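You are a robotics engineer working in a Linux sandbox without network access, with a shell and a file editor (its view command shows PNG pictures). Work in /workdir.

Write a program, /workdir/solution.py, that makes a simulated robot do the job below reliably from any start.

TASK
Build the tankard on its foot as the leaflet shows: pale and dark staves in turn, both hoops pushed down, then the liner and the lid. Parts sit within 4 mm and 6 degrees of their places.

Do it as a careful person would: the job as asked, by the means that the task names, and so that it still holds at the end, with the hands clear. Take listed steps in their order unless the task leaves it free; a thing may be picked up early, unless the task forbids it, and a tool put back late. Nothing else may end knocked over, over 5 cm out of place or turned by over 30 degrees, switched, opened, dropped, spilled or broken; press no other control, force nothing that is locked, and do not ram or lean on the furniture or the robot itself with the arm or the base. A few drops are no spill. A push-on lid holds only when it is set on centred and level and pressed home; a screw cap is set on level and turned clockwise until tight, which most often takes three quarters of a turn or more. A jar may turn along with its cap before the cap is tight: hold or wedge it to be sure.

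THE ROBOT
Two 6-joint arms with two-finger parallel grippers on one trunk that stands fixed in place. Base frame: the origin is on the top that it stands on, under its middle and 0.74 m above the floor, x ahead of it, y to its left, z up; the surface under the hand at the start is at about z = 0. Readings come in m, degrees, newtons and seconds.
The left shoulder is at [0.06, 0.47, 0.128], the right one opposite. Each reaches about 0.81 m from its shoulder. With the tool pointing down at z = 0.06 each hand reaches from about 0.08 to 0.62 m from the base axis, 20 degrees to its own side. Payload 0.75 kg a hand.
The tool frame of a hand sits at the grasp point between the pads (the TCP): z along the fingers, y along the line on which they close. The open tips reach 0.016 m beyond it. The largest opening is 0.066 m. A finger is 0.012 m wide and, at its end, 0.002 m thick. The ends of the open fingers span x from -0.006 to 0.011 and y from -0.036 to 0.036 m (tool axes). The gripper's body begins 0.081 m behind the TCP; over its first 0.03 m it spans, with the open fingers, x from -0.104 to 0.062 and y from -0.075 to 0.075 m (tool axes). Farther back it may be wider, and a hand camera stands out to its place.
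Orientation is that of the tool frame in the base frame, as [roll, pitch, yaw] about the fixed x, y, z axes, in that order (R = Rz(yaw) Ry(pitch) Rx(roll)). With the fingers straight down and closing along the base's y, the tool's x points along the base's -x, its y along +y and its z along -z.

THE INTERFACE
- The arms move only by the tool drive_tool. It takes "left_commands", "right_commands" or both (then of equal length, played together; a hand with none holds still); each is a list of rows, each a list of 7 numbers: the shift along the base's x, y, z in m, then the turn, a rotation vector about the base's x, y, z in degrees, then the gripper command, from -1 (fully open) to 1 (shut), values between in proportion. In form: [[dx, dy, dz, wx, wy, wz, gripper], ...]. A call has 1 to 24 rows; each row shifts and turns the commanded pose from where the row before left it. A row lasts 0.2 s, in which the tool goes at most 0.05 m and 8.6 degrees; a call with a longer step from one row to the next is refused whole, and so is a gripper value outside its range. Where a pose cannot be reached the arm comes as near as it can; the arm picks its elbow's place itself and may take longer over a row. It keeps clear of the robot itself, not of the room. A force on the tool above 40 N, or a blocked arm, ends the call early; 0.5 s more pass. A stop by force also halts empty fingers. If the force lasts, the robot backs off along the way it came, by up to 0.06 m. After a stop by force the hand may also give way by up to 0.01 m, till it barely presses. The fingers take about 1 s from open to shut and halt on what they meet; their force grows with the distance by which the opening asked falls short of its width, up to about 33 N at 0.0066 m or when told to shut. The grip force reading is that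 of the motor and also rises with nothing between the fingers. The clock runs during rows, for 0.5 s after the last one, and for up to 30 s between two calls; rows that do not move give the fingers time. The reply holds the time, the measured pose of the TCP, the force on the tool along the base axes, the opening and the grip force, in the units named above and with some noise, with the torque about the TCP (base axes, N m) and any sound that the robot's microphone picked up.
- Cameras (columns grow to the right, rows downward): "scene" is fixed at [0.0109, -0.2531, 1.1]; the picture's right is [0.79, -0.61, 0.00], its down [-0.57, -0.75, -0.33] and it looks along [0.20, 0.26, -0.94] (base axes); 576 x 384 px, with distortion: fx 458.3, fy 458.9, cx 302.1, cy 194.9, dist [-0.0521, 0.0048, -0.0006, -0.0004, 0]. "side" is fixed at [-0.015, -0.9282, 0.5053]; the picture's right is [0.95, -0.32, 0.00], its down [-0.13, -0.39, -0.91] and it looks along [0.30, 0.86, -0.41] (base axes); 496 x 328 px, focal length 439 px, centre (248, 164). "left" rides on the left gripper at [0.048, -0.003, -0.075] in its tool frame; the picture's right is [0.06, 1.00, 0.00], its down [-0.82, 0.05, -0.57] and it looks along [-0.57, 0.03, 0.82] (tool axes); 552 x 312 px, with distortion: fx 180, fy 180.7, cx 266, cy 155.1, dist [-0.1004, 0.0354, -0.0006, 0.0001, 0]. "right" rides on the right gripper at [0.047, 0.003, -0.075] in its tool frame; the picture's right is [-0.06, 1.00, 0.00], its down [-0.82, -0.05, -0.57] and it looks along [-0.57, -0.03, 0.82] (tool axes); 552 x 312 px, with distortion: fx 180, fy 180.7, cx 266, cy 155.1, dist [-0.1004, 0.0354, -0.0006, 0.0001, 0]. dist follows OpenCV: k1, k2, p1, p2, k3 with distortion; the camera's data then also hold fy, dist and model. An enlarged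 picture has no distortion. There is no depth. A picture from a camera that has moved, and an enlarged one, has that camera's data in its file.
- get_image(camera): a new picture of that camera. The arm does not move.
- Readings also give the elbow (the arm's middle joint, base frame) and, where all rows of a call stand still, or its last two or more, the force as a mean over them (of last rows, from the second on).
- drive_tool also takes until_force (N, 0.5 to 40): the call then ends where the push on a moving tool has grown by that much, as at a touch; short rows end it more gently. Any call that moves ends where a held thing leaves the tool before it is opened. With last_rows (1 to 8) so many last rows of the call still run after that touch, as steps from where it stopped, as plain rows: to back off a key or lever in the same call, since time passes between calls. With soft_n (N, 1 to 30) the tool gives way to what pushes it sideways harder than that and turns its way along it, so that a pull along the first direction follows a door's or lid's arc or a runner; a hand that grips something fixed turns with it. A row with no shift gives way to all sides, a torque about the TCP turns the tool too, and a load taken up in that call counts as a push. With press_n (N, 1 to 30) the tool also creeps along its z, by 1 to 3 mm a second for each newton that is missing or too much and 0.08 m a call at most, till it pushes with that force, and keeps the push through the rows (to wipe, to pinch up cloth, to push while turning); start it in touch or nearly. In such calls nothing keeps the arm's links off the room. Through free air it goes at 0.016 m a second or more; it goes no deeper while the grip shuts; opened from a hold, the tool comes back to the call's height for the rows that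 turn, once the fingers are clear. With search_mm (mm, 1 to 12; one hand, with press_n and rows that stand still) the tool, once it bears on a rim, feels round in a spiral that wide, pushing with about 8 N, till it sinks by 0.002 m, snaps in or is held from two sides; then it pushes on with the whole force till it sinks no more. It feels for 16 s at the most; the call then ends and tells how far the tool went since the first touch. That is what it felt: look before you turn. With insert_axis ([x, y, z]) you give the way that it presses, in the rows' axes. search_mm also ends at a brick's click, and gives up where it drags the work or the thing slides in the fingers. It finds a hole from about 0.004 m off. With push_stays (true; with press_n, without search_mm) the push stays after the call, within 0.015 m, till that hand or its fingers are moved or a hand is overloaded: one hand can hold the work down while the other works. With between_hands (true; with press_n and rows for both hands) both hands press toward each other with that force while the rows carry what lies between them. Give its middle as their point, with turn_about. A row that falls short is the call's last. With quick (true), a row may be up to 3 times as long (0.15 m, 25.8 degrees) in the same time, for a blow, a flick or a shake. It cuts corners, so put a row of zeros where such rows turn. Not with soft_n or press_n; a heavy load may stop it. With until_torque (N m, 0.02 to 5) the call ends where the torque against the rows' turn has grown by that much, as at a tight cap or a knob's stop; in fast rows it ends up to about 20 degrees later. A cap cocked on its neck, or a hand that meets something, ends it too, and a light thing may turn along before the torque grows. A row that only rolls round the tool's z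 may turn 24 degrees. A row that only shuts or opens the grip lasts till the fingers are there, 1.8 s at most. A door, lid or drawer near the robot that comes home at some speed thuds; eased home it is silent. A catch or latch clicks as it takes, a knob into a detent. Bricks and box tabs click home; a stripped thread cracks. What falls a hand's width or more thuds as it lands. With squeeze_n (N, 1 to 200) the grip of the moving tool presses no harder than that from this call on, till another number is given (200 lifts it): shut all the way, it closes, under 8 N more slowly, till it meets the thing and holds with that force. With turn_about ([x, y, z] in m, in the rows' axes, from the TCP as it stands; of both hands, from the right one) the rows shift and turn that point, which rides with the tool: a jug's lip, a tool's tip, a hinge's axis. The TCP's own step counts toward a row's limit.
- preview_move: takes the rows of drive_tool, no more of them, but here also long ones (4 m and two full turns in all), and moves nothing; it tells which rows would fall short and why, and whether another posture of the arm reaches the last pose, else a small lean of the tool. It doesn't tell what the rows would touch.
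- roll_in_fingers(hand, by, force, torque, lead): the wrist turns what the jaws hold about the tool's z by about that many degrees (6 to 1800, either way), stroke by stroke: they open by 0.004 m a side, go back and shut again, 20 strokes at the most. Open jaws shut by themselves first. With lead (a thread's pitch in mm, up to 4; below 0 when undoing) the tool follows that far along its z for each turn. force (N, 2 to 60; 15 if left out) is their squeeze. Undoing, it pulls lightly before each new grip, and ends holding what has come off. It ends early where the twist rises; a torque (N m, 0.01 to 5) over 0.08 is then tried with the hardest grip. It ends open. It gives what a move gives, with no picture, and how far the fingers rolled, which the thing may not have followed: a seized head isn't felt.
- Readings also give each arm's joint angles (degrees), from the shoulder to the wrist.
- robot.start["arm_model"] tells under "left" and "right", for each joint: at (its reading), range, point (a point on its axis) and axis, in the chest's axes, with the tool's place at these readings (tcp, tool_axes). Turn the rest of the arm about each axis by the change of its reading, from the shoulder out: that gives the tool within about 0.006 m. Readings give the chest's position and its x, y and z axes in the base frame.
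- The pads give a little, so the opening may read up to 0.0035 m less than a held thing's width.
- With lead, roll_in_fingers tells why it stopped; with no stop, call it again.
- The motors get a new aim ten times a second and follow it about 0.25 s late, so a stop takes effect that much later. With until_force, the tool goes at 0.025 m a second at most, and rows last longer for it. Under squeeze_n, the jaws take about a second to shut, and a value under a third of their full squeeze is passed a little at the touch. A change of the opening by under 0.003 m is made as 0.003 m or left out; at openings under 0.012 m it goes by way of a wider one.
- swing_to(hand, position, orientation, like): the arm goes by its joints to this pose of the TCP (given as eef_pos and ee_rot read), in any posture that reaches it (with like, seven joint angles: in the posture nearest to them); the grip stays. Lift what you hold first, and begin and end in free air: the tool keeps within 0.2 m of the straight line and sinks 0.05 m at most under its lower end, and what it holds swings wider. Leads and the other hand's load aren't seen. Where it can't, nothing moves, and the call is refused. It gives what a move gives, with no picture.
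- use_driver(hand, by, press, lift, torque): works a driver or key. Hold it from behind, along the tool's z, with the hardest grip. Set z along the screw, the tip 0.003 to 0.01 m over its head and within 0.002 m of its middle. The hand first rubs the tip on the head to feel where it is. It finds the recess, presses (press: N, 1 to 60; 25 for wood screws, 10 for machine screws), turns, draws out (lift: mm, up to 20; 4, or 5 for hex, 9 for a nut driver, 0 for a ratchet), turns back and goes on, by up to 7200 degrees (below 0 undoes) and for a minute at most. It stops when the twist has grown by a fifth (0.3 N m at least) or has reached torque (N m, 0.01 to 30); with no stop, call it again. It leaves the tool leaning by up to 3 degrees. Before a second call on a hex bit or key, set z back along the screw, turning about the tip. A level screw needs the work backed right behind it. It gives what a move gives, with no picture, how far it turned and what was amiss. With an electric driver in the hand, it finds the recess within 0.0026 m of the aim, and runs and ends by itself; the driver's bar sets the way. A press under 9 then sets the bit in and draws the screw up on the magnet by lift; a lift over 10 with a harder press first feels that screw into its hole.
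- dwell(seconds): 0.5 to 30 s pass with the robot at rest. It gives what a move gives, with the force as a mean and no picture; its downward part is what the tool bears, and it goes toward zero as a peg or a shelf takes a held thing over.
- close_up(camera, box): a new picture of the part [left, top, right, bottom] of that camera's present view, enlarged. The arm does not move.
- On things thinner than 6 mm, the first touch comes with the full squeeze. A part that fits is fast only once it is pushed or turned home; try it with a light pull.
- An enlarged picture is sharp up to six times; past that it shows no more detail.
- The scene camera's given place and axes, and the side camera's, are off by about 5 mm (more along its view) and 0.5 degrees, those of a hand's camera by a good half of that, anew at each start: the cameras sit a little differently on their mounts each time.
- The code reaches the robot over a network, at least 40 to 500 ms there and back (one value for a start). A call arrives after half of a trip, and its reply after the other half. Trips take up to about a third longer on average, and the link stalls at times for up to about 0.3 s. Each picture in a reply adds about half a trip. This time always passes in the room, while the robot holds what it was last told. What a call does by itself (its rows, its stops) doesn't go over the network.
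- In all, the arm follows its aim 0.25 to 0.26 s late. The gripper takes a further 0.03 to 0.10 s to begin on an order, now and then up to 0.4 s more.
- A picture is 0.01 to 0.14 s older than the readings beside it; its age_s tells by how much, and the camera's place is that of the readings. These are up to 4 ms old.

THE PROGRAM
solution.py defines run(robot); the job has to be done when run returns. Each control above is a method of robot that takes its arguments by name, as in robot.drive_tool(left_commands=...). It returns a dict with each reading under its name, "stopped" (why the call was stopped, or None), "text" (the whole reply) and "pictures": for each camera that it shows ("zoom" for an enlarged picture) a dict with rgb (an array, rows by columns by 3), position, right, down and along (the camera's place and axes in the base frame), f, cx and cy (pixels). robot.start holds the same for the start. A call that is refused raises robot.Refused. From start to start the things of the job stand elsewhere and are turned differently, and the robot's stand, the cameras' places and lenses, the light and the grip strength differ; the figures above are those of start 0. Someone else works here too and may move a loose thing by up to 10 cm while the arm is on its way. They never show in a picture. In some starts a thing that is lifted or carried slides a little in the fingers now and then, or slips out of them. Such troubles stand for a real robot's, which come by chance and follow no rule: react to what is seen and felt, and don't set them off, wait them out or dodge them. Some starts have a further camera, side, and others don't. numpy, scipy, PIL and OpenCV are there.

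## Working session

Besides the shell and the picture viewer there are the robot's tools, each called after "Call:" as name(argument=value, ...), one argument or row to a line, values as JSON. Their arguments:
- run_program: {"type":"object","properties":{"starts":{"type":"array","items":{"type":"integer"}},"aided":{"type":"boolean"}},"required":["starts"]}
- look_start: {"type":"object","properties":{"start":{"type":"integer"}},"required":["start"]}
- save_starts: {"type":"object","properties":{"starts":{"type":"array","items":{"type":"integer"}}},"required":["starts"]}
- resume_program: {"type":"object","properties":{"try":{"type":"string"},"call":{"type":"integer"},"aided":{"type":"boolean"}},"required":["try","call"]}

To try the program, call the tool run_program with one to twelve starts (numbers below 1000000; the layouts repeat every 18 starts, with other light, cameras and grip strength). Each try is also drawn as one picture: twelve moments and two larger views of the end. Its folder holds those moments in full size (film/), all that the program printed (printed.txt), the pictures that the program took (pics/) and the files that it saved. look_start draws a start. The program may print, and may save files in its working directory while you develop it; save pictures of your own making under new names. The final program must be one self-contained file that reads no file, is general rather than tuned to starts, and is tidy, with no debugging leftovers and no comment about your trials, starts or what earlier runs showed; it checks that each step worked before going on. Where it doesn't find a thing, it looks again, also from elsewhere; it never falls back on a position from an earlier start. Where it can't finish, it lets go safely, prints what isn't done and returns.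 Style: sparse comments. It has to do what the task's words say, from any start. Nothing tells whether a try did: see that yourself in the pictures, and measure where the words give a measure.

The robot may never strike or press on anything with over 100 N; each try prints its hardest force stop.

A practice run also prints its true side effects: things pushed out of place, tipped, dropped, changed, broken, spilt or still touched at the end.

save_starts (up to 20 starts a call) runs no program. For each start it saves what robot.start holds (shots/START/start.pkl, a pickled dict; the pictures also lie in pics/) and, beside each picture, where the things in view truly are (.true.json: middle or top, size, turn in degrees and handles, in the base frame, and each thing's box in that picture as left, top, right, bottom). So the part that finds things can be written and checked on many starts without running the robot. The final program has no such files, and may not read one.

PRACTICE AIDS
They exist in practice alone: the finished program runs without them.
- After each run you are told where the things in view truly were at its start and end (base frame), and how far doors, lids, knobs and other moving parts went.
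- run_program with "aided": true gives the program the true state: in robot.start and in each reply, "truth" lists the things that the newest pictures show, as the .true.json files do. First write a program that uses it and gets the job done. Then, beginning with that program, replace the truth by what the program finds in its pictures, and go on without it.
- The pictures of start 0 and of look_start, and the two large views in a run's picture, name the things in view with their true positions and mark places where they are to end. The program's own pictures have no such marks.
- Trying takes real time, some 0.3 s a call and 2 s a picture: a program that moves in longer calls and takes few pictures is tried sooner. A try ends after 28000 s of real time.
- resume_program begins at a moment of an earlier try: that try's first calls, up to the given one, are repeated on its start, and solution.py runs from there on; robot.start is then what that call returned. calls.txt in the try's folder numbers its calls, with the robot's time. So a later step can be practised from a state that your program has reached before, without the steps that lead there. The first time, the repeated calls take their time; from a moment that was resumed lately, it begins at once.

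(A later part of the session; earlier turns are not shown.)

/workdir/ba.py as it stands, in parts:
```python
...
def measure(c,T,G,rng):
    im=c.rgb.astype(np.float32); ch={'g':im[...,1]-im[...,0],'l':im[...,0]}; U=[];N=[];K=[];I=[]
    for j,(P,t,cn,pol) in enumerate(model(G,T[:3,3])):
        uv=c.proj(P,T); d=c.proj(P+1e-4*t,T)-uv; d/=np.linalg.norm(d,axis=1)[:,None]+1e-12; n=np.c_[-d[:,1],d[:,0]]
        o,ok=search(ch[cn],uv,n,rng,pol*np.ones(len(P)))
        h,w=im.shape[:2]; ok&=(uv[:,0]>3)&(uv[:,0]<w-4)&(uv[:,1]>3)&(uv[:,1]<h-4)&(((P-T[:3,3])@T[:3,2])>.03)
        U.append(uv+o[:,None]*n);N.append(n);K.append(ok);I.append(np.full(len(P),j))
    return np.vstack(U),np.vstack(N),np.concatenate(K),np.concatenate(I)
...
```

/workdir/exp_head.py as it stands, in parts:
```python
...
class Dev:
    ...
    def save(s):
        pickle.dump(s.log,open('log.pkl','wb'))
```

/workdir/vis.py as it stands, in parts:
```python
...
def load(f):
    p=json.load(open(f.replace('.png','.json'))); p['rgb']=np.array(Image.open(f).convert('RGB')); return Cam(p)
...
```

```bash
cd /workdir; mkdir -p src; cat > src/a_math.py <<'EOF'
"""Builds the stave tankard on its foot with two arms.

All planning is done in the frame of the jig (origin on the bench under the
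middle of the foot). The hand cameras measure where each hand truly is by
fitting the jig's edges, and a filter turns that into a calibration of the arm.
"""
import itertools

import cv2
import numpy as np
from scipy.ndimage import gaussian_filter1d
from scipy.spatial.transform import Rotation

rad = np.radians
deg = np.degrees
norm = np.linalg.norm
UP = np.array([0.0, 0.0, 1.0])
DOWN = np.diag([-1.0, 1.0, -1.0])


class Trouble(Exception):
    """A step did not work."""


# ---------------------------------------------------------------- geometry

def turn(v):
    return cv2.Rodrigues(np.asarray(v, float))[0]


def turn_of(R):
    v = 0.5 * np.array([R[2, 1] - R[1, 2], R[0, 2] - R[2, 0], R[1, 0] - R[0, 1]])
    s, c = norm(v), 0.5 * (np.trace(R) - 1)
    if c < -0.9:
        return Rotation.from_matrix(R).as_rotvec()
    return v * (np.arctan2(s, c) / s if s > 1e-9 else 1.0)


def rx(a):
    c, s = np.cos(a), np.sin(a)
    return np.array([[1, 0, 0], [0, c, -s], [0, s, c]])


def ry(a):
    c, s = np.cos(a), np.sin(a)
    return np.array([[c, 0, s], [0, 1, 0], [-s, 0, c]])


def rz(a):
    c, s = np.cos(a), np.sin(a)
    return np.array([[c, -s, 0], [s, c, 0], [0, 0, 1]])


def pose(p=(0, 0, 0), R=np.eye(3)):
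    T = np.eye(4)
    T[:3, :3], T[:3, 3] = R, p
    return T


def inv(T):
    return pose(-T[:3, :3].T @ T[:3, 3], T[:3, :3].T)


def apply(T, P):
    return np.asarray(P, float) @ T[:3, :3].T + T[:3, 3]


def twist(x):
    return pose(x[:3], turn(x[3:]))


def twist_of(T):
    return np.r_[T[:3, 3], turn_of(T[:3, :3])]


def moved(T, d):
    return pose(T[:3, 3] + d, T[:3, :3])


def raised(T, dz):
    return moved(T, UP * dz)


def unit(v):
    v = np.asarray(v, float)
    return v / (norm(v, axis=-1, keepdims=True) + 1e-12)


def wrap(a):
    return (a + np.pi) % (2 * np.pi) - np.pi


def polar(r, a, z=0.0):
    return np.array([r * np.cos(a), r * np.sin(a), z])


def lean(T):
    return np.arccos(np.clip(T[2, 2], -1, 1))


def heading(T):
    return np.arctan2(T[1, 0], T[0, 0])
EOF
cat > src/b_vision.py <<'EOF'


# ------------------------------------------------------------------ vision

class View:
    """One picture with its lens. Points are given in the camera's frame."""

    def __init__(self, picture):
        self.rgb = np.asarray(picture["rgb"]).astype(np.float32)
        self.f = np.array([picture["f"], picture.get("fy", picture["f"])], float)
        self.c = np.array([picture["cx"], picture["cy"]], float) - 0.5
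        self.dist = np.asarray(picture.get("dist", np.zeros(5)), float)
        self.size = np.array(self.rgb.shape[1::-1])
        u, _, v = np.linalg.svd(np.array([picture[k] for k in ("right", "down", "along")]).T)
        self.told = pose(picture["position"], u @ v)

    def pixels(self, X):
        xy = X[..., :2] / np.maximum(X[..., 2:], 1e-3)
        if self.dist.any():
            xy = np.clip(xy, -3, 3)
            x, y = xy[..., 0], xy[..., 1]
            k1, k2, p1, p2 = self.dist[:4]
            r = x * x + y * y
            k = 1 + k1 * r + k2 * r * r
            xy = np.stack([x * k + 2 * p1 * x * y + p2 * (r + 2 * x * x),
                           y * k + p1 * (r + 2 * y * y) + 2 * p2 * x * y], -1)
        return xy * self.f + self.c

    def shows(self, X, border=3):
        uv = self.pixels(X)
        return (X[..., 2] > 0.02) & np.all((uv > border) & (uv < self.size - 1 - border), -1)

    def colours(self, uv, image=None):
        uv = np.clip(uv, -5, 5000).astype(np.float32)
        flat = uv.reshape(-1, uv.shape[-2], 2)
        out = cv2.remap(self.rgb if image is None else image, flat[..., 0], flat[..., 1],
                        cv2.INTER_LINEAR, borderMode=cv2.BORDER_REPLICATE)
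        return out.reshape(uv.shape[:-1] + out.shape[2:])


def greenness(rgb):
    return (rgb[..., 1] - rgb[..., 0]) / (rgb[..., 1] + rgb[..., 0] + 20)


# What changes across an edge, from its inner side to its outer side.
ANY, GREEN_INSIDE, GREEN_OUTSIDE, DARK_INSIDE, DARK_OUTSIDE = range(5)
CONTRAST = np.array([[0, 0, 0], [1, -1, 0], [-1, 1, 0], [1, 0, 0], [-1, 0, 0]], np.float32)


def line(a, b, n, kind=ANY):
    """Edge samples, as rows of point, direction and kind; the inside lies to the left."""
    a, b = np.asarray(a, float), np.asarray(b, float)
    s = (np.arange(n)[:, None] + 0.5) / n
    return np.c_[a + s * (b - a), np.tile(unit(b - a), (n, 1)), np.full(n, kind)]


def circle(r, z, n, kind=ANY):
    a = np.arange(n) * 2 * np.pi / n
    c, s = np.cos(a), np.sin(a)
    return np.c_[r * c, r * s, np.full(n, z), -s, c, np.zeros(n), np.full(n, kind)]


def placed(T, edges):
    return np.c_[apply(T, edges[:, :3]), edges[:, 3:6] @ T[:3, :3].T, edges[:, 6]]


def hidden(P, eye, boxes):
    """Which points lie behind one of the boxes (pose, low corner, high corner)."""
    out = np.zeros(len(P), bool)
    for T, low, high in boxes:
        back = inv(T)
        e = apply(back, eye)
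        d = apply(back, P) - e
        d[np.abs(d) < 1e-9] = 1e-9
        a, b = (low - e) / d, (high - e) / d
        enter, leave = np.minimum(a, b).max(1), np.maximum(a, b).min(1)
        out |= (enter < leave) & (enter < 1) & (leave > 0)
    return out


def find_edges(view, T, edges, reach):
    """Looks across each model edge for the nearest strong one in the picture."""
    X = apply(T, edges[:, :3])
    uv = view.pixels(X)
    along = unit(view.pixels(X + 1e-4 * edges[:, 3:6] @ T[:3, :3].T) - uv)
    across = np.c_[-along[:, 1], along[:, 0]]
    s = np.arange(-reach - 3, reach + 3.01, 0.5)
    spots = uv[:, None] + s[:, None] * across[:, None]
    strip = sum(view.colours(spots + o * along[:, None]) for o in (-1, 0, 1)) / 3
    slope = 2 * gaussian_filter1d(strip, 1.5, axis=1, order=1)
    kind = edges[:, 6].astype(int)
    power = np.where((kind == ANY)[:, None], norm(slope, axis=2) / 1.5, (slope * CONTRAST[kind][:, None]).sum(2))
    peak = np.zeros_like(power)
    peak[:, 6:-6] = power[:, 6:-6] * (power[:, 6:-6] >= np.maximum(power[:, 5:-7], power[:, 7:-5]))
    green = greenness(strip) > 0.025
    peak *= np.where((kind == GREEN_INSIDE)[:, None], np.roll(green, 5, 1), True)
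    peak *= np.where((kind == GREEN_OUTSIDE)[:, None], np.roll(green, -5, 1), True)
    k = (np.sqrt(np.maximum(peak, 0)) * np.exp(-0.5 * (s / reach) ** 2)).argmax(1).clip(1, len(s) - 2)
    i = np.arange(len(k))
    a, b, c = power[i, k - 1], power[i, k], power[i, k + 1]
    offset = s[k] + 0.25 * np.clip((a - c) / np.minimum(a - 2 * b + c, -1e-6), -1, 1)
    return uv + offset[:, None] * across, across, peak[i, k] > 3.0


class Fit:
    """Pose T of a thing in the camera's frame, fitted to its edges.

    model(eye) gives the edges that can be seen from eye. spread is the prior's
    covariance, or its six standard deviations, in the thing's own frame.
    """

    def __init__(self, views, model, T, spread, reaches, start=None):
        spread = np.asarray(spread, float)
        prior = np.linalg.inv(np.diag(spread ** 2) if spread.ndim == 1 else spread)
        x = np.zeros(6) if start is None else twist_of(inv(T) @ start)
        self.T, self.cov = T @ twist(x), np.linalg.inv(prior)
        self.count, self.share, self.info = 0, 0.0, np.zeros((6, 6))
        for reach in reaches:
            edges = model(inv(self.T)[:3, 3])
            found, total = [], 0
            for view in views:
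                seen = edges[view.shows(apply(self.T, edges[:, :3]))]
                if len(seen):
                    uv, across, ok = find_edges(view, self.T, seen, reach)
                    found.append((view, seen[ok, :3], uv[ok], across[ok]))
                    total += len(seen)
            if not sum(len(f[1]) for f in found):
                self.count, self.share = 0, 0.0
                return

            def misses(y):
                M = T @ twist(y)
                return np.concatenate([((v.pixels(apply(M, P)) - uv) * n).sum(1) for v, P, uv, n in found])

            for scale in np.maximum(0.35, reach * np.array([0.4, 0.25, 0.15, 0.12])):
                r = misses(x)
                J = np.stack([(misses(x + d) - r) / 1e-5 for d in np.eye(6) * 1e-5], 1)
                w = 1 / (1 + (r / scale / 2) ** 2) ** 2 / (1.5 * scale) ** 2
                self.info = J.T @ (J * w[:, None])
                x = x - np.linalg.solve(self.info + prior, J.T @ (w * r) + prior @ x)
            self.T, self.cov = T @ twist(x), np.linalg.inv(self.info + prior)
            self.count = int((np.abs(misses(x)) < 0.8).sum())
            self.share = self.count / total
        self.x = x
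EOF
cat > src/c_jig.py <<'EOF'


# ----------------------------------------------------------------- the jig

PLATE_HALF, PLATE_TOP = 0.0698, 0.0067
RACK_Y, RACK_HALF, RACK_TOP = 0.1447, (0.1475, 0.0181), 0.018
FOOT_RADIUS, RIM_RADIUS, RIM_TOP = 0.0559, 0.0481, 0.0228
BOSS_RADIUS, BOSS_TOP = 0.03436, 0.0235


def block_outline(middle, half, top, eye, pitch):
    corners = np.array([[-1, -1], [1, -1], [1, 1], [-1, 1]]) * half + middle
    out = []
    for a, b in zip(corners, np.roll(corners, -1, 0)):
        faces_eye = (b - a)[1] * (eye[0] - a[0]) - (b - a)[0] * (eye[1] - a[1]) > 0
        z = 0.0 if faces_eye else top
        out.append(line([*a, z], [*b, z], int(norm(b - a) / pitch), GREEN_INSIDE))
    return np.vstack(out)


def jig_edges(eye, boxes=()):
    rim = circle(FOOT_RADIUS, RIM_TOP, 60, GREEN_OUTSIDE)
    side = line([BOSS_RADIUS, -0.007, BOSS_TOP], [BOSS_RADIUS, 0.007, BOSS_TOP], 4, DARK_OUTSIDE)
    edges = np.vstack(
        [block_outline([0, 0], PLATE_HALF, PLATE_TOP, eye, 0.005),
         rim[(rim[:, :2] * (eye[:2] - rim[:, :2])).sum(1) < -0.0003],
         circle(RIM_RADIUS, RIM_TOP, 48, DARK_INSIDE)]
        + [block_outline([0, y], RACK_HALF, RACK_TOP, eye, 0.005) for y in (RACK_Y, -RACK_Y)]
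        + [placed(pose(R=rz(rad(30 * k))), side) for k in range(12)])
    return edges[~hidden(edges[:, :3], eye, boxes)]


def jig_patches(margin):
    """Points on the jig's green tops, and points on what is not green beside them."""
    x, y = [g.ravel() for g in np.mgrid[-0.2:0.201:0.008, -0.2:0.201:0.008]]
    rack = np.maximum(np.abs(x) - RACK_HALF[0], np.abs(np.abs(y) - RACK_Y) - RACK_HALF[1])
    plate = np.maximum(np.maximum(np.abs(x), np.abs(y)) - PLATE_HALF, FOOT_RADIUS - np.hypot(x, y))
    gap = np.minimum(rack, plate)
    P = np.c_[x, y, np.where(rack < plate, RACK_TOP, PLATE_TOP)]
    return P[gap < -0.001], P[(gap > 0.005) & (gap < margin)]


def jig_scores(view, poses):
    """How well the green in the picture matches the jig at each of these poses in the camera's frame."""
    green = cv2.GaussianBlur(np.clip(greenness(view.rgb) / 0.05, 0, 1), (0, 0), 1.5)
    inside, outside = jig_patches(0.02)
    P = np.vstack([inside, outside])
    weight = np.r_[np.full(len(inside), 1 / len(inside)), np.full(len(outside), -1 / len(outside))]
    out = []
    for chunk in np.array_split(np.array(poses), len(poses) // 200 + 1):
        X = P @ chunk[:, :3, :3].transpose(0, 2, 1) + chunk[:, None, :3, 3]
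        out.append((view.colours(view.pixels(X), green) * view.shows(X, 0)) @ weight)
    return np.concatenate(out)


def find_jig(view):
    """The jig's pose in the base frame from a picture, and how well it matched."""
    to_camera = inv(view.told)
    best = np.array([0.33, 0.0, 0.0])
    for span, step in (((0.2, 0.2, 0.2), (0.016, 0.016, 0.1)), ((0.016, 0.016, 0.06), (0.004, 0.004, 0.02))):
        grid = best + np.array(list(itertools.product(*[np.arange(-a, a + 1e-6, d) for a, d in zip(span, step)])))
        scores = jig_scores(view, [to_camera @ pose([x, y, 0], rz(a)) for x, y, a in grid])
        best = grid[scores.argmax()]
    return pose([best[0], best[1], 0], rz(best[2])), scores.max()


# The fingertips' outline in the tool's frame.
TIP_Z, TIP_X, OPEN = 0.016, 0.0035, 0.066


def finger_edges(eye):
    near, far, w = 0.0085, -0.0014, OPEN / 2
    one = np.vstack([line([far, w, TIP_Z], [near, w, TIP_Z], 8, DARK_INSIDE),
                     line([far - 0.0037, w, -0.006], [far - 0.0003, w, 0.014], 10, DARK_INSIDE),
                     line([near, w + 0.0032, 0.015], [near, w + 0.0185, 0.002], 10, DARK_INSIDE)])
    return np.vstack([one * [1, 1, 1, -1, -1, -1, 1], one * [1, -1, 1, 1, -1, 1, 1]])
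EOF
cat > src/d_arm.py <<'EOF'


# ---------------------------------------------------------------- the arms

JOINTS = [0, 1, 3, 4, 5, 6]
ROW_SHIFT, ROW_TURN = 0.04, rad(8)


class Arm:
    """One arm: its kinematics, its calibration against the jig and its moves."""

    def __init__(self, robot, side):
        self.robot, self.side = robot, side
        model = robot.start["arm_model"][side]
        point = np.array(model["point"]) + robot.start["chest position"]
        self.shoulder = point[1]
        self.upper, self.fore = norm(point[3] - point[1]), norm(point[5] - point[3])
        self.hand = norm(np.array(model["tcp"]) + robot.start["chest position"] - point[5])
        self.crook = np.arccos((point[3] - point[1])[2] / self.upper) * np.sign(model["at"][1] + 11) - rad(model["at"][1])
        sense = np.sign(model["axis"][0][2])
        self.sense = np.array([sense, 1, 1, sense, 1, sense])
        self.limits = np.sort(rad(np.array(model["range"])[JOINTS]) * self.sense[:, None], 1)
        self.read(robot.start)
        self.mount = inv(self.told) @ View(robot.start["pictures"][side]).told
        self.command, self.grip = self.told, -1.0
        # How far the command must lead each joint for it to move up, or down.
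        self.lead = rad([[0.13, -0.25, 0.1, 0.12, 0.22, 0.15], [-0.13, -1.85, -0.6, -0.12, -0.22, -0.15]])
        # Calibration: joint offsets, sag, the camera's seat and the base's place.
        self.jig = np.eye(4)
        self.state = np.zeros(21)
        self.cov = np.diag(np.r_[rad([2, 2, 2.5, 3, 3, 3]), rad([0.3, 0.5, 1.0]), [0.003] * 3, rad([0.4] * 3),
                                 [0.012, 0.012, 0.004], rad([0.4, 0.4, 1.5])] ** 2)
        self.fixed_at = None

    # -- kinematics

    def frames(self, q):
        base = rz(q[0])
        elbow = self.shoulder + base @ ry(q[1] + self.crook)[:, 2] * self.upper
        R = base @ ry(q[1] + q[2])
        wrist = elbow + R[:, 2] * self.fore
        R = R @ rz(q[3]) @ ry(q[4]) @ rz(q[5])
        return elbow, wrist, pose(wrist + R[:, 2] * self.hand, R)

    def forward(self, q):
        return self.frames(q)[2]

    def stretch(self, T):
        return norm(T[:3, 3] - T[:3, 2] * self.hand - self.shoulder)

    def inverse(self, T):
        w = T[:3, 3] - T[:3, 2] * self.hand - self.shoulder
        d, a, b = norm(w), self.upper, self.fore
        bend = np.arccos(np.clip((d * d - a * a - b * b) / (2 * a * b), -1, 1))
        upper = np.arctan2(np.hypot(w[0], w[1]), w[2]) - np.arctan2(b * np.sin(bend), a + b * np.cos(bend))
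        base = np.arctan2(w[1], w[0])
        R = (rz(base) @ ry(upper + bend)).T @ T[:3, :3]
        return np.array([base, upper - self.crook, bend + self.crook, np.arctan2(R[1, 2], R[0, 2]),
                         np.arccos(np.clip(R[2, 2], -1, 1)), np.arctan2(R[2, 1], -R[2, 0])])

    def offsets(self, q, state):
        fore = q[1] + q[2]
        wrist = np.sin(fore) * np.cos(q[4]) + np.cos(fore) * np.sin(q[4]) * np.cos(q[3])
        return state[:6] + [0, state[6] * (np.sin(q[1] + self.crook) + 0.6 * np.sin(fore)),
                            state[7] * np.sin(fore), 0, state[8] * wrist, 0]

    def tool_at(self, q, state=None):
        state = self.state if state is None else state
        return twist(state[15:]) @ inv(self.jig) @ self.forward(q + self.offsets(q, state))

    def seat(self, state=None):
        return self.mount @ twist((self.state if state is None else state)[9:15])

    def tool(self):
        return self.tool_at(self.q)

    def camera(self):
        return self.tool() @ self.seat()

    def joints_for(self, T):
        """The readings at which the tool truly is at T, and how much room is left to the limits."""
        own = self.jig @ inv(twist(self.state[15:])) @ T
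        q = self.inverse(own)
        q = q - self.offsets(q - self.state[:6], self.state)
        span = self.upper + self.fore
        spare = min(span - 0.002 - self.stretch(own), span - 0.002 - self.stretch(self.forward(q)),
                    0.15 * (np.minimum(q - self.limits[:, 0], self.limits[:, 1] - q).min() - rad(2)),
                    0.15 * (q[4] - rad(12)), 0.15 * (q[2] - self.crook - rad(6)))
        return q, spare

    # -- calibration

    def linearised(self, measure):
        T = measure(self.state)
        return T, np.stack([twist_of(inv(T) @ measure(self.state + d)) / 1e-5 for d in np.eye(21) * 1e-5], 1)

    def learn(self, H, fit, floor):
        noise = np.linalg.inv(fit.info + np.eye(6)) + np.diag(floor ** 2)
        plain = np.linalg.solve(fit.info + np.eye(6), np.linalg.inv(fit.cov) @ fit.x)
        gain = self.cov @ H.T @ np.linalg.inv(H @ self.cov @ H.T + noise)
        self.state = self.state + gain @ plain
        self.cov = self.cov - gain @ H @ self.cov

    def seat_camera(self):
        """Finds how the camera sits on the open hand from the fingertips in its picture."""
        view = self.look()
        T, H = self.linearised(lambda s: inv(self.seat(s)))
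        spread = [0.003] * 3 + [rad(0.3)] * 3
        starts = [T @ pose(d) for d in itertools.product((-0.003, 0, 0.003), repeat=3)]
        fit = max((Fit([view], finger_edges, T, spread, (4, 3, 2), s) for s in starts), key=lambda f: f.count)
        if fit.share > 0.6:
            self.learn(H, fit, np.r_[[0.0002] * 3, [rad(0.1)] * 3])
        return fit.share > 0.6

    def locate(self, views, boxes=()):
        """Corrects the calibration by the jig's edges in pictures taken from the present pose."""
        if self.fixed_at is not None:
            drift = rad(0.06) + min(0.005 * np.abs(self.q - self.fixed_at).max(), rad(0.3))
            self.cov[:6, :6] += np.eye(6) * drift ** 2
        for _ in range(1 if self.fixed_at is not None else 2):
            T, H = self.linearised(lambda s: inv(self.tool_at(self.q, s) @ self.seat(s)))
            spread = H @ self.cov @ H.T
            model = lambda eye: jig_edges(eye, boxes)
            fit = Fit(views, model, T, spread, (6, 4, 2.5, 2))
            if fit.share < 0.55 or self.fixed_at is None:
                wide = spread + np.diag(np.r_[[0.004] * 3, [rad(0.7)] * 3] ** 2)
                draws = np.random.default_rng(0).multivariate_normal(np.zeros(6), wide, 1500)
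                poses = [T @ twist(x) for x in draws]
                fits = [Fit(views, model, T, wide, (12, 8, 5, 3, 2), poses[i])
                        for i in np.argsort(-jig_scores(views[0], poses))[:5]]
                fit = max(fits + [fit], key=lambda f: f.count)
            if fit.count < 45 or fit.share < 0.3:
                return None
            before = self.cov
            self.learn(H, fit, np.r_[[0.00008] * 3, [rad(0.02)] * 3])
            if self.fixed_at is None:
                self.cov, self.fixed_at = before, self.q
        self.fixed_at = self.q
        return fit

    # -- pictures

    def look(self):
        return View(self.robot.get_image(camera=self.side)["pictures"][self.side])

    def zoom(self, box):
        return View(self.robot.close_up(camera=self.side, box=[int(v) for v in box])["pictures"]["zoom"])

    # -- moves

    def read(self, reply):
        key = self.side + "_"
        self.told = pose(reply[key + "eef_pos"], Rotation.from_euler("xyz", reply[key + "ee_rot"], degrees=True).as_matrix())
        q = rad(np.array(reply[key + "joint angles"])[JOINTS]) * self.sense
        F = self.forward(q)
        J = np.stack([twist_of(inv(F) @ self.forward(q + d)) / 1e-5 for d in np.eye(6) * 1e-5], 1)
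        w = np.array([25.0, 25.0, 25.0, 1, 1, 1])[:, None]
        miss = twist_of(inv(F) @ self.told)[:, None]
        self.q = q + np.linalg.solve((J * w).T @ (J * w) + np.eye(6), (J * w).T @ (miss * w))[:, 0]
        self.width = reply[key + "grip_width"]
        self.force = np.array(reply[key + "contact_force"])
        self.stopped = reply["stopped"]

    def aim(self):
        return self.inverse(self.command)

    def rows_to(self, T):
        shift, spin = T[:3, 3] - self.command[:3, 3], turn_of(T[:3, :3] @ self.command[:3, :3].T)
        n = max(1, int(np.ceil(max(norm(shift) / 0.048, norm(spin) / rad(8.4)))))
        self.command = T
        return [[*map(float, shift / n), *map(float, deg(spin) / n), self.grip]] * n

    def send(self, rows, **options):
        for i in range(0, len(rows), 24):
            self.read(self.robot.drive_tool(**{self.side + "_commands": rows[i:i + 24]}, **options))
            if self.stopped:
                self.command = self.forward(self.q + self.lead.mean(0))
                return False
        return True

    def still(self, n=1):
        return [[0.0] * 6 + [self.grip]] * n

    def set_grip(self, width, wait=1, **options):
        self.grip = float(np.clip(1 - 2 * width / OPEN, -1, 1))
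        return self.send(self.still(wait), **options)

    def rows_along(self, path):
        """Rows through joint readings, each joint's command leading it across its dead band."""
        rows, at, lead = [], self.q.copy(), self.aim() - self.q
        for q in path:
            go = np.abs(q - at) > rad([0.035, 0.05, 0.05, 0.08, 0.08, 0.15])
            lead = np.where(go, np.where(q > at, self.lead[0], self.lead[1]), lead)
            self.way = np.where(go, np.sign(q - at), 0)
            at = np.where(go, q, at)
            rows += self.rows_to(self.forward(at + lead))
        return rows

    def follow(self, path, free=True, rest=1, **options):
        start = self.q
        done = self.send(self.rows_along(path) + self.still(rest), **options)
        if done and free:
            lag = self.aim() - self.q
            for j in np.nonzero(self.way)[0]:
                side = int(self.way[j] < 0)
                change = np.clip(lag[j] - self.lead[side, j], -rad(1), rad(1))
                if (self.q[j] - start[j]) * self.way[j] > rad(0.08) or change * self.way[j] > 0:
                    self.lead[side, j] += 0.4 * change
                    self.lead[1 - side, j] += 0.15 * change
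        return done

    def settle(self, T, tolerance=0.0005, point=(0, 0, 0), tries=5):
        """Corrects the last millimetres, until the given point of the tool is within tolerance."""
        for k in range(tries + 1):
            now = self.tool()
            miss = norm(apply(now, point) - apply(T, point))
            if k == tries or (miss < tolerance and norm(turn_of(T[:3, :3].T @ now[:3, :3])) < rad(0.5) + 5 * tolerance):
                return miss
            goal = self.joints_for(T)[0]
            here = self.q + (self.q - self.joints_for(now)[0]) * 0
            if not self.follow([goal + self.q - self.joints_for(now)[0]]):
                return miss

    def line(self, A, B, step=ROW_SHIFT):
        """Poses from A to B on a straight line, turning the way that the wrist allows."""
        qa, qb = self.joints_for(A)[0], self.joints_for(B)[0]
        R = B[:3, :3] @ A[:3, :3].T
        yaw = np.arctan2(R[1, 0] - R[0, 1], R[0, 0] + R[1, 1])
        wanted = (qb - qa)[0] - (qb - qa)[5]
        yaw = wanted + wrap(yaw - wanted)
        swing = turn_of(rz(-yaw) @ R)
        shift = B[:3, 3] - A[:3, 3]
        n = max(1, int(np.ceil(max(norm(shift) / step, np.hypot(yaw, norm(swing)) / ROW_TURN))))
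        return [pose(A[:3, 3] + s * shift, rz(s * yaw) @ turn(s * swing) @ A[:3, :3]) for s in np.arange(1, n + 1) / n]

    def through(self, poses, step=ROW_SHIFT):
        out = [self.tool()]
        for T in poses:
            out += self.line(out[-1], T, step)
        return out[1:]

    def go(self, *poses, step=ROW_SHIFT, **options):
        path = [self.joints_for(T) for T in self.through(poses, step)]
        if min(spare for _, spare in path) < -0.004:
            raise Trouble(f"the {self.side} arm cannot reach")
        return self.follow([q for q, _ in path], **options)

    def swing(self, T):
        """Goes to T by the joints, which needs free room all the way."""
        goal = self.joints_for(T)[0]
        n = max(1, int(np.ceil(max(np.abs(goal - self.q).max() / rad(7), norm(T[:3, 3] - self.tool()[:3, 3]) / ROW_SHIFT))))
        return self.follow([self.q + s * (goal - self.q) for s in np.arange(1, n + 1) / n])
EOF
cat > dev_tail.py <<'EOF'


# ---- dev logging
import pickle
LOG=[]
class Rec:
    def __init__(s,robot): s._r=robot; s.start=robot.start; s.Refused=robot.Refused; s.n=0; s.last=None
    def __getattr__(s,name):
        f=getattr(s._r,name)
        def g(**k):
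            r=f(**k); s.n+=1
            if 'truth' in r and r.get('pictures'): s.truth=r['truth']
            if r.get('stopped'): note('STOP',name,r['stopped'])
            if 'left_eef_pos' in r:
                s.last=r
                ex=[l for l in r['text'].split('\n') if not l.startswith(('t:','left','right','chest'))]
                if ex: note('TEXT',ex)
            return r
        return g
REC=None; LINES=[]
def note(*a):
    with np.printoptions(precision=2,suppress=True,linewidth=200):
        LINES.append(f'[{REC.n if REC else 0}] '+' '.join(f'{x:.2f}' if isinstance(x,float) else str(x) for x in a))
def keep(tag,view,**k):
    v=View.__new__(View); v.__dict__.update(view.__dict__); v.rgb=view.rgb.astype(np.uint8)
    LOG.append(dict(tag=tag,n=REC.n,view=v.__dict__,**k))
def run(robot):
    global REC
    REC=Rec(robot)
    try: main(REC)
    except Exception:
        import traceback; LINES.append(traceback.format_exc()); print(traceback.format_exc()[-600:])
    finally:
        open('log.txt','w').write('\n'.join(LINES)+'\n'); pickle.dump(LOG,open('log.pkl','wb'))
EOF
cat > lib.py <<'EOF'
import glob,pickle,sys
exec(''.join(open(f).read() for f in sorted(glob.glob('/workdir/src/*.py'))))
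from PIL import Image
np.set_printoptions(precision=2,suppress=True,linewidth=200)
class Fake:
    def __init__(s,n): s.start=pickle.load(open(f'/workdir/shots/{n}/start.pkl','rb'))
def view_of(e):
    v=View.__new__(View); v.__dict__.update(e['view']); v.rgb=v.rgb.astype(np.float32); return v
def logof(run): return pickle.load(open(glob.glob(f'/workdir/runs/{run}*/log.pkl')[0],'rb'))
def mont(ims,n,out='/workdir/v/a.png'):
    w=max(i.shape[1] for i in ims);h=max(i.shape[0] for i in ims)
    W=np.zeros((h*((len(ims)+n-1)//n),w*n,3),np.uint8)
    for k,i in enumerate(ims): W[h*(k//n):h*(k//n)+i.shape[0],w*(k%n):w*(k%n)+i.shape[1]]=np.clip(i if i.ndim==3 else i[...,None],0,255)
    Image.fromarray(W).save(out)
def draw(v,T=None,P=None,k=1,im=None,col=(255,255,0)):
    if im is None: im=cv2.resize(v.rgb.astype(np.uint8),None,fx=k,fy=k,interpolation=cv2.INTER_CUBIC)
    if T is not None:
        X=apply(T,P[:,:3])
        for u in v.pixels(X)[v.shows(X,0)]:
            x,y=np.round((u+.5)*k-.5).astype(int); im[y:y+1+(k>1.5),x:x+1+(k>1.5)]=col
    return im
def note(*a): pass
def keep(*a,**k): pass
EOF
cat > t1.py <<'EOF'
from lib import *
import time
for s in range(18):
    R=Fake(s); t=time.time()
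    J,sc=find_jig(View(R.start['pictures']['scene'])); o=f'{s} {J[:2,3]*1e3} {deg(heading(J)):.1f} {sc:.2f} t={time.time()-t:.1f}'
    for h in ('left','right'):
        a=Arm(R,h); a.jig=J; v=View(R.start['pictures'][h]); a.look=lambda:v
        ok=a.seat_camera(); t=time.time(); f=a.locate([v])
        o+=f' | fk {norm(twist_of(inv(a.forward(a.q))@a.told))*1e3:.1f} ik {np.abs(a.inverse(a.forward(a.q))-a.q).max():.0e} {ok} '+(f'{f.count} {f.share:.2f} {deg(a.state[:6]).round(1)}' if f else 'none')+f' {time.time()-t:.1f}'
    print(o)
print(a.upper,a.fore,a.hand,deg(a.crook))
EOF
python3 t1.py
```

```text
0 [314. -40.] -1.1 0.39 t=0.6 | fk 1.0 ik 7e-16 True 307 0.84 [-0.6  0.1  0.1  0.8  1.1  1. ] 0.4 | fk 0.9 ik 7e-16 True 330 0.76 [ 1.1 -0.   0.3 -1.7  0.5 -0.6] 0.4
1 [366.  36.] 0.0 0.40 t=0.5 | fk 1.9 ik 2e-16 True 356 0.76 [ 0.6 -0.8  1.1  0.8 -0.1  1.3] 0.4 | fk 1.2 ik 4e-16 True 260 0.56 [ 0.9  0.9 -1.   2.2  0.9  0.3] 0.4
2 [366. -48.] 0.0 0.39 t=0.5 | fk 0.5 ik 2e-16 True 323 0.72 [-1.1  0.3 -0.3  1.3 -0.   0. ] 0.4 | fk 0.7 ik 4e-16 True 278 0.59 [-0.4 -0.2  0.5  1.5  1.2 -1.1] 0.4
3 [374.  12.] 0.0 0.18 t=0.5 | fk 0.5 ik 2e-16 True 351 0.75 [-0.5  0.2  0.1  0.3 -0.2  3.5] 0.4 | fk 0.5 ik 2e-16 True 311 0.69 [-1.1  0.6 -0.4 -1.7  1.2  4.4] 0.4
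4 [334. -44.] -1.1 0.40 t=0.5 | fk 1.5 ik 2e-16 True 292 0.76 [-0.2  0.6 -0.8  1.1 -0.7  1.8] 0.4 | fk 0.8 ik 2e-16 True 302 0.78 [ 0.1  0.8 -0.4 -5.6  0.9 -0.5] 0.4
5 [378.   8.] 0.0 0.38 t=0.5 | fk 1.4 ik 2e-16 True 281 0.59 [ 0.8 -0.1 -0.4 -4.1 -2.9 -0.9] 0.4 | fk 1.1 ik 2e-16 True 270 0.58 [ 1.   0.6 -0.3 -3.4  0.3 -3.1] 0.4
6 [322.  16.] 0.0 0.43 t=0.5 | fk 1.0 ik 2e-16 True 318 0.74 [0.2 0.1 0.1 1.3 1.9 0.7] 0.4 | fk 1.0 ik 1e-16 True 255 0.73 [ 0.9  0.7 -0.1 -3.3  0.3  0.3] 0.4
7 [382.  12.] 0.0 0.41 t=0.5 | fk 1.7 ik 7e-16 True 308 0.68 [-0.3  0.5 -0.3  2.1 -1.   1.8] 0.4 | fk 0.1 ik 7e-16 True 314 0.68 [-0.3  0.7 -0.5 -0.7  1.7 -1.1] 0.4
8 [374.  12.] 0.0 0.38 t=0.5 | fk 2.1 ik 2e-16 True 295 0.75 [-0.9  0.6 -0.1  4.6  2.8  2.5] 0.4 | fk 0.7 ik 2e-16 True 260 0.56 [-1.   0.3 -0.3  1.5  2.6  0.4] 0.4
9 [370.   8.] 0.0 0.37 t=0.5 | fk 0.8 ik 4e-16 True 317 0.71 [-1.   0.3 -0.3  3.1 -1.  -0.3] 0.3 | fk 1.1 ik 2e-16 True 282 0.60 [-0.7 -0.1 -0.1  2.5  0.3  0.5] 0.4
10 [366. -32.] 0.0 0.33 t=0.5 | fk 1.4 ik 2e-16 True 322 0.75 [ 0.5  0.1  0.5  2.2  2.5 -1.8] 0.4 | fk 1.2 ik 2e-16 True 274 0.59 [ 0.9  0.6 -0.2 -1.8  1.5 -0.8] 0.4
11 [382.   8.] 0.0 0.43 t=0.5 | fk 1.4 ik 4e-16 True 309 0.65 [ 1.5  0.5 -0.3 -3.9  0.3 -0. ] 0.4 | fk 1.2 ik 1e-15 True 291 0.64 [-0.   0.4 -0.3 -1.1  0.2 -2.4] 0.4
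12 [366.  36.] -1.1 0.49 t=0.5 | fk 0.2 ik 1e-15 True 332 0.72 [ 0.1 -0.7  1.   2.6  1.4  3.3] 0.4 | fk 0.8 ik 3e-16 True 306 0.67 [ 0.4  0.7 -1.   2.4  0.   3.4] 0.4
13 [266.   8.] -1.1 0.40 t=0.5 | fk 0.5 ik 2e-16 True 225 0.85 [-0.9  0.4 -0.4  3.9  1.3 -0.7] 0.3 | fk 0.6 ik 7e-17 True none 0.3
14 [354. -44.] -1.1 0.36 t=0.5 | fk 0.8 ik 2e-16 True 351 0.79 [-2.   0.4  0.1  2.4 -1.8 -0.6] 0.4 | fk 0.5 ik 2e-16 True 270 0.58 [ 0.5 -0.2  0.8 -1.4  0.6  2.8] 0.4
15 [326.  12.] 0.0 0.45 t=0.5 | fk 1.0 ik 4e-16 True 324 0.83 [ 0.4  0.3 -0.2  0.8 -0.5 -1.5] 0.4 | fk 1.4 ik 2e-16 True 356 0.82 [ 0.   0.1 -0.4  1.5 -0.2 -1.7] 0.4
16 [282. -44.] 1.1 0.45 t=0.5 | fk 1.2 ik 7e-16 True 173 0.79 [-0.6  0.6 -0.7  4.8  0.5 -2. ] 0.3 | fk 1.7 ik 3e-16 True 294 0.81 [-1.1  0.3 -0.3  2.   0.  -0.4] 0.4
17 [310. -36.] -1.1 0.43 t=0.5 | fk 0.6 ik 2e-16 True 364 0.78 [-0.  -0.   0.6 -0.1  1.4 -0.1] 0.4 | fk 1.2 ik 7e-16 True 368 0.83 [ 0.9 -0.   0.1 -0.4  1.7 -0.7] 0.4
0.30592655981460654 0.3000102331588041 0.19971492182608688 11.221613428274123
```

```bash
cd /workdir; python3 - <<'EOF'
s=open('src/d_arm.py').read()
s=s.replace('''        self.command, self.grip = self.told, -1.0
''','')
s=s.replace('''        # Calibration: joint''','''        self.command, self.grip = self.forward(self.q + self.lead.mean(0)), -1.0
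        # Calibration: joint''')
s=s.replace("[0.012, 0.012, 0.004]","[0.015, 0.015, 0.003]")
s=s.replace('''            here = self.q + (self.q - self.joints_for(now)[0]) * 0
''','')
open('src/d_arm.py','w').write(s)
EOF
cat > mk.sh <<'EOF'
#!/bin/bash
# dev build: src + experiment file + logging tail
cd /workdir; cat src/*.py $1 dev_tail.py > solution.py; python3 -c "import ast;ast.parse(open('solution.py').read())"
EOF
chmod +x mk.sh; cat > e1.py <<'EOF'

def face_grasp(side,tilt,depth=0.012):
    R=rz(rad(90*side))@DOWN@ry(rad(tilt))
    return pose(np.array([0.004,0,0.125-depth])-R@[TIP_X,0,0.006],R)
def setup(robot):
    A={h:Arm(robot,h) for h in ('left','right')}
    J,_=find_jig(View(robot.start['pictures']['scene']))
    for h,s in (('left',1),('right',-1)):
        a=A[h]; a.jig=J; note(a.seat_camera())
        for T in (pose([-0.06,s*0.13,0.2],DOWN),pose([-0.03,s*0.1,0.19],rz(rad(-s*60))@DOWN),pose([-0.08,s*0.13,0.19],rz(rad(-s*10))@DOWN@ry(rad(20)))):
            a.go(T); t0=a.tool(); f=a.locate([a.look()]); note(h,f.count,f.share,twist_of(inv(t0)@a.tool())*[1e3,1e3,1e3,57,57,57],deg(a.state[:6]))
        a.go(pose([-0.08,s*0.25,0.22],DOWN))
    return A['left'],A['right']
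def main(robot):
    L,R=setup(robot)
    S=pose([-0.0675,0.1382,0.004],rz(rad(90))); G=face_grasp(-1,0); T=S@G
    L.set_grip(0.035); L.go(raised(T,0.05)); note(L.settle(raised(T,0.05))*1e3); L.locate([L.look()])
    L.go(T,step=0.015); v=L.look(); L.locate([v]); note(L.settle(T)*1e3); keep('pre',L.look(),cam=L.camera()); keep('prez',L.zoom([170,20,362,178]),cam=L.camera())
    L.set_grip(0,wait=5); note('width',L.width*1e3,twist_of(inv(T)@L.tool())*1e3); keep('shut',L.zoom([170,20,362,178]),cam=L.camera())
    L.go(raised(T,0.04),step=0.015); keep('lift',L.zoom([170,20,362,178]),cam=L.camera())
    H=pose([-0.03,0.03,0.075],rz(rad(90)))
    L.go(raised(T,0.07),H@G); v=L.look(); L.locate([v]); keep('held',v,cam=L.camera()); keep('held',L.zoom([170,20,362,178]),cam=L.camera())
    Rr=rz(rad(90))@DOWN@ry(rad(-45))
    R.go(pose([-0.03,-0.2,0.22],Rr)); R.go(pose([-0.03,-0.03,0.14],Rr)); 
    for yaw in (90,45,0,-45,-80,135,180):
        L.go(pose(H[:3,3],rz(rad(yaw)))@G); L.locate([L.look()]); S=L.tool()@inv(G)
        v=R.look(); keep(f'side{yaw}',v,cam=R.camera(),S=S)
        for z in (0.012,0.05,0.108):
            u=v.pixels(apply(inv(R.camera())@S,[0.005,0,z])); keep(f'side{yaw}',R.zoom([u[0]-78,u[1]-44,u[0]+78,u[1]+44]),cam=R.camera(),S=S)
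    note(deg(L.lead),deg(R.lead))
EOF
./mk.sh e1.py
```

```text
(no output)
```

Call:
run_program(
  starts=[16],
)

```text
start 16: the program ran to its end; ended at 65 s after 80 calls; force stops 1, the hardest at 40 N; side effects: tk pale1 is still touched; picture: runs/007_start16/film.png
truly, at the start (base frame, m): pale stave middle [0.162, 0.105, 0.067], turned -180.0 degrees; pale stave middle [0.207, 0.105, 0.067], turned -180.0 degrees; pale stave middle [0.252, 0.105, 0.067], turned -180.0 degrees; pale stave middle [0.297, 0.105, 0.067], turned -180.0 degrees; pale stave middle [0.342, 0.105, 0.067], turned -180.0 degrees; pale stave middle [0.387, 0.105, 0.067], turned -180.0 degrees; dark stave middle [0.163, -0.184, 0.067], turned 0.0 degrees; dark stave middle [0.208, -0.184, 0.067], turned 0.0 degrees; dark stave middle [0.253, -0.184, 0.067], turned 0.0 degrees; dark stave middle [0.298, -0.184, 0.067], turned 0.0 degrees; dark stave middle [0.343, -0.184, 0.067], turned 0.0 degrees; dark stave middle [0.388, -0.184, 0.067], turned 0.0 degrees; plain hoop middle [0.068, 0.288, 0.008], turned 36.0 degrees; handle hoop middle [0.018, -0.224, 0.016], turned -80.0 degrees; steel liner middle [0.457, 0.278, 0.064], turned 2.0 degrees; tankard lid middle [0.366, -0.281, 0.022], turned 99.0 degrees
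truly, at the end (base frame, m): pale stave middle [0.162, 0.105, 0.067], turned -180.0 degrees; pale stave middle [0.234, -0.004, 0.134], turned -92.0 degrees; pale stave middle [0.252, 0.105, 0.067], turned -180.0 degrees; pale stave middle [0.297, 0.105, 0.067], turned -180.0 degrees; pale stave middle [0.342, 0.105, 0.067], turned -180.0 degrees; pale stave middle [0.387, 0.105, 0.067], turned -180.0 degrees; dark stave middle [0.163, -0.184, 0.067], turned 0.0 degrees; dark stave middle [0.208, -0.184, 0.067], turned 0.0 degrees; dark stave middle [0.253, -0.184, 0.067], turned 0.0 degrees; dark stave middle [0.298, -0.184, 0.067], turned 0.0 degrees; dark stave middle [0.343, -0.184, 0.067], turned 0.0 degrees; dark stave middle [0.388, -0.184, 0.067], turned 0.0 degrees; plain hoop middle [0.068, 0.288, 0.008], turned 36.0 degrees; handle hoop middle [0.018, -0.224, 0.016], turned -80.0 degrees; steel liner middle [0.457, 0.278, 0.064], turned 2.0 degrees; tankard lid middle [0.366, -0.281, 0.022], turned 99.0 degrees
```

```bash
cd /workdir; cat runs/007*/log.txt; python3 -c "
from lib import *
L=logof('007'); print([l['tag'] for l in L])
mont([draw(view_of(L[i])) for i in (0,1,2,3,4,5,6,7,9,14,15,16,17,23,25)],3)"
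```

```text
[1] True
[3] left 273 0.61 [-14.29  -9.19   2.34  -1.78  -3.98  -1.52] [ 0.03  0.68 -0.35  4.29 -0.16 -1.26]
[5] left 341 0.71 [-0.36 -0.22 -1.1  -0.29  0.21 -0.16] [-0.39  0.24  0.1   4.54  0.06 -2.25]
[7] left 255 0.51 [ 0.87 -0.51  0.02 -0.14 -0.11 -0.17] [-0.64 -0.15  0.72  4.64 -0.33 -2.64]
[9] True
[11] right 294 0.63 [-11.06  -3.24   0.14  -1.04   2.11   0.83] [-1.12  0.16 -0.1   2.27  0.14 -0.18]
[13] right 331 0.70 [ 0.12  1.08 -0.08  0.23 -0.15 -0.01] [-0.67  0.17 -0.15  2.03  0.06  0.52]
[15] right 235 0.47 [ 0.29 -0.16  0.22  0.18 -0.07  0.18] [-0.43 -0.05  0.24  1.93 -0.19  0.98]
[19] 0.39
[27] 3.30
[30] width 7.80 [ 0.23 -2.33 -3.15  4.38 -8.05 -1.96]
[38] STOP drive_tool stopped in row 6 (left hand): the force on the tool passed its limit at 40 N (the readings are from after the stop) (hand on the other arm); the commanded pose is now the measured one
[38] TEXT ['stops so far: 1, the hardest at 40 N', 'stopped in row 6 (left hand): the force on the tool passed its limit at 40 N (the readings are from after the stop) (hand on the other arm); the commanded pose is now the measured one']
[39] TEXT ['stops so far: 1, the hardest at 40 N']
[45] TEXT ['stops so far: 1, the hardest at 40 N']
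[51] TEXT ['stops so far: 1, the hardest at 40 N']
[57] TEXT ['stops so far: 1, the hardest at 40 N']
[63] TEXT ['stops so far: 1, the hardest at 40 N']
[69] STOP drive_tool stopped in row 16 (left hand): the arm was blocked (hand on the other arm); the commanded pose is now the measured one
[69] TEXT ['stops so far: 2, the hardest at 40 N', 'stopped in row 16 (left hand): the arm was blocked (hand on the other arm); the commanded pose is now the measured one']
[75] TEXT ['stops so far: 2, the hardest at 40 N']
[80] [[-0.02 -0.35  1.03  0.14 -0.7   0.62]
 [-0.26 -2.25  0.43 -0.13 -1.05 -0.11]] [[ 0.03  0.01  0.01  0.51  0.44  0.06]
 [-0.36 -1.67 -0.73  0.02 -0.12 -0.53]]
['pre', 'prez', 'shut', 'lift', 'held', 'held', 'side90', 'side90', 'side90', 'side90', 'side45', 'side45', 'side45', 'side45', 'side0', 'side0', 'side0', 'side0', 'side-45', 'side-45', 'side-45', 'side-45', 'side-80', 'side-80', 'side-80', 'side-80', 'side135', 'side135', 'side135', 'side135', 'side180', 'side180', 'side180', 'side180']
```

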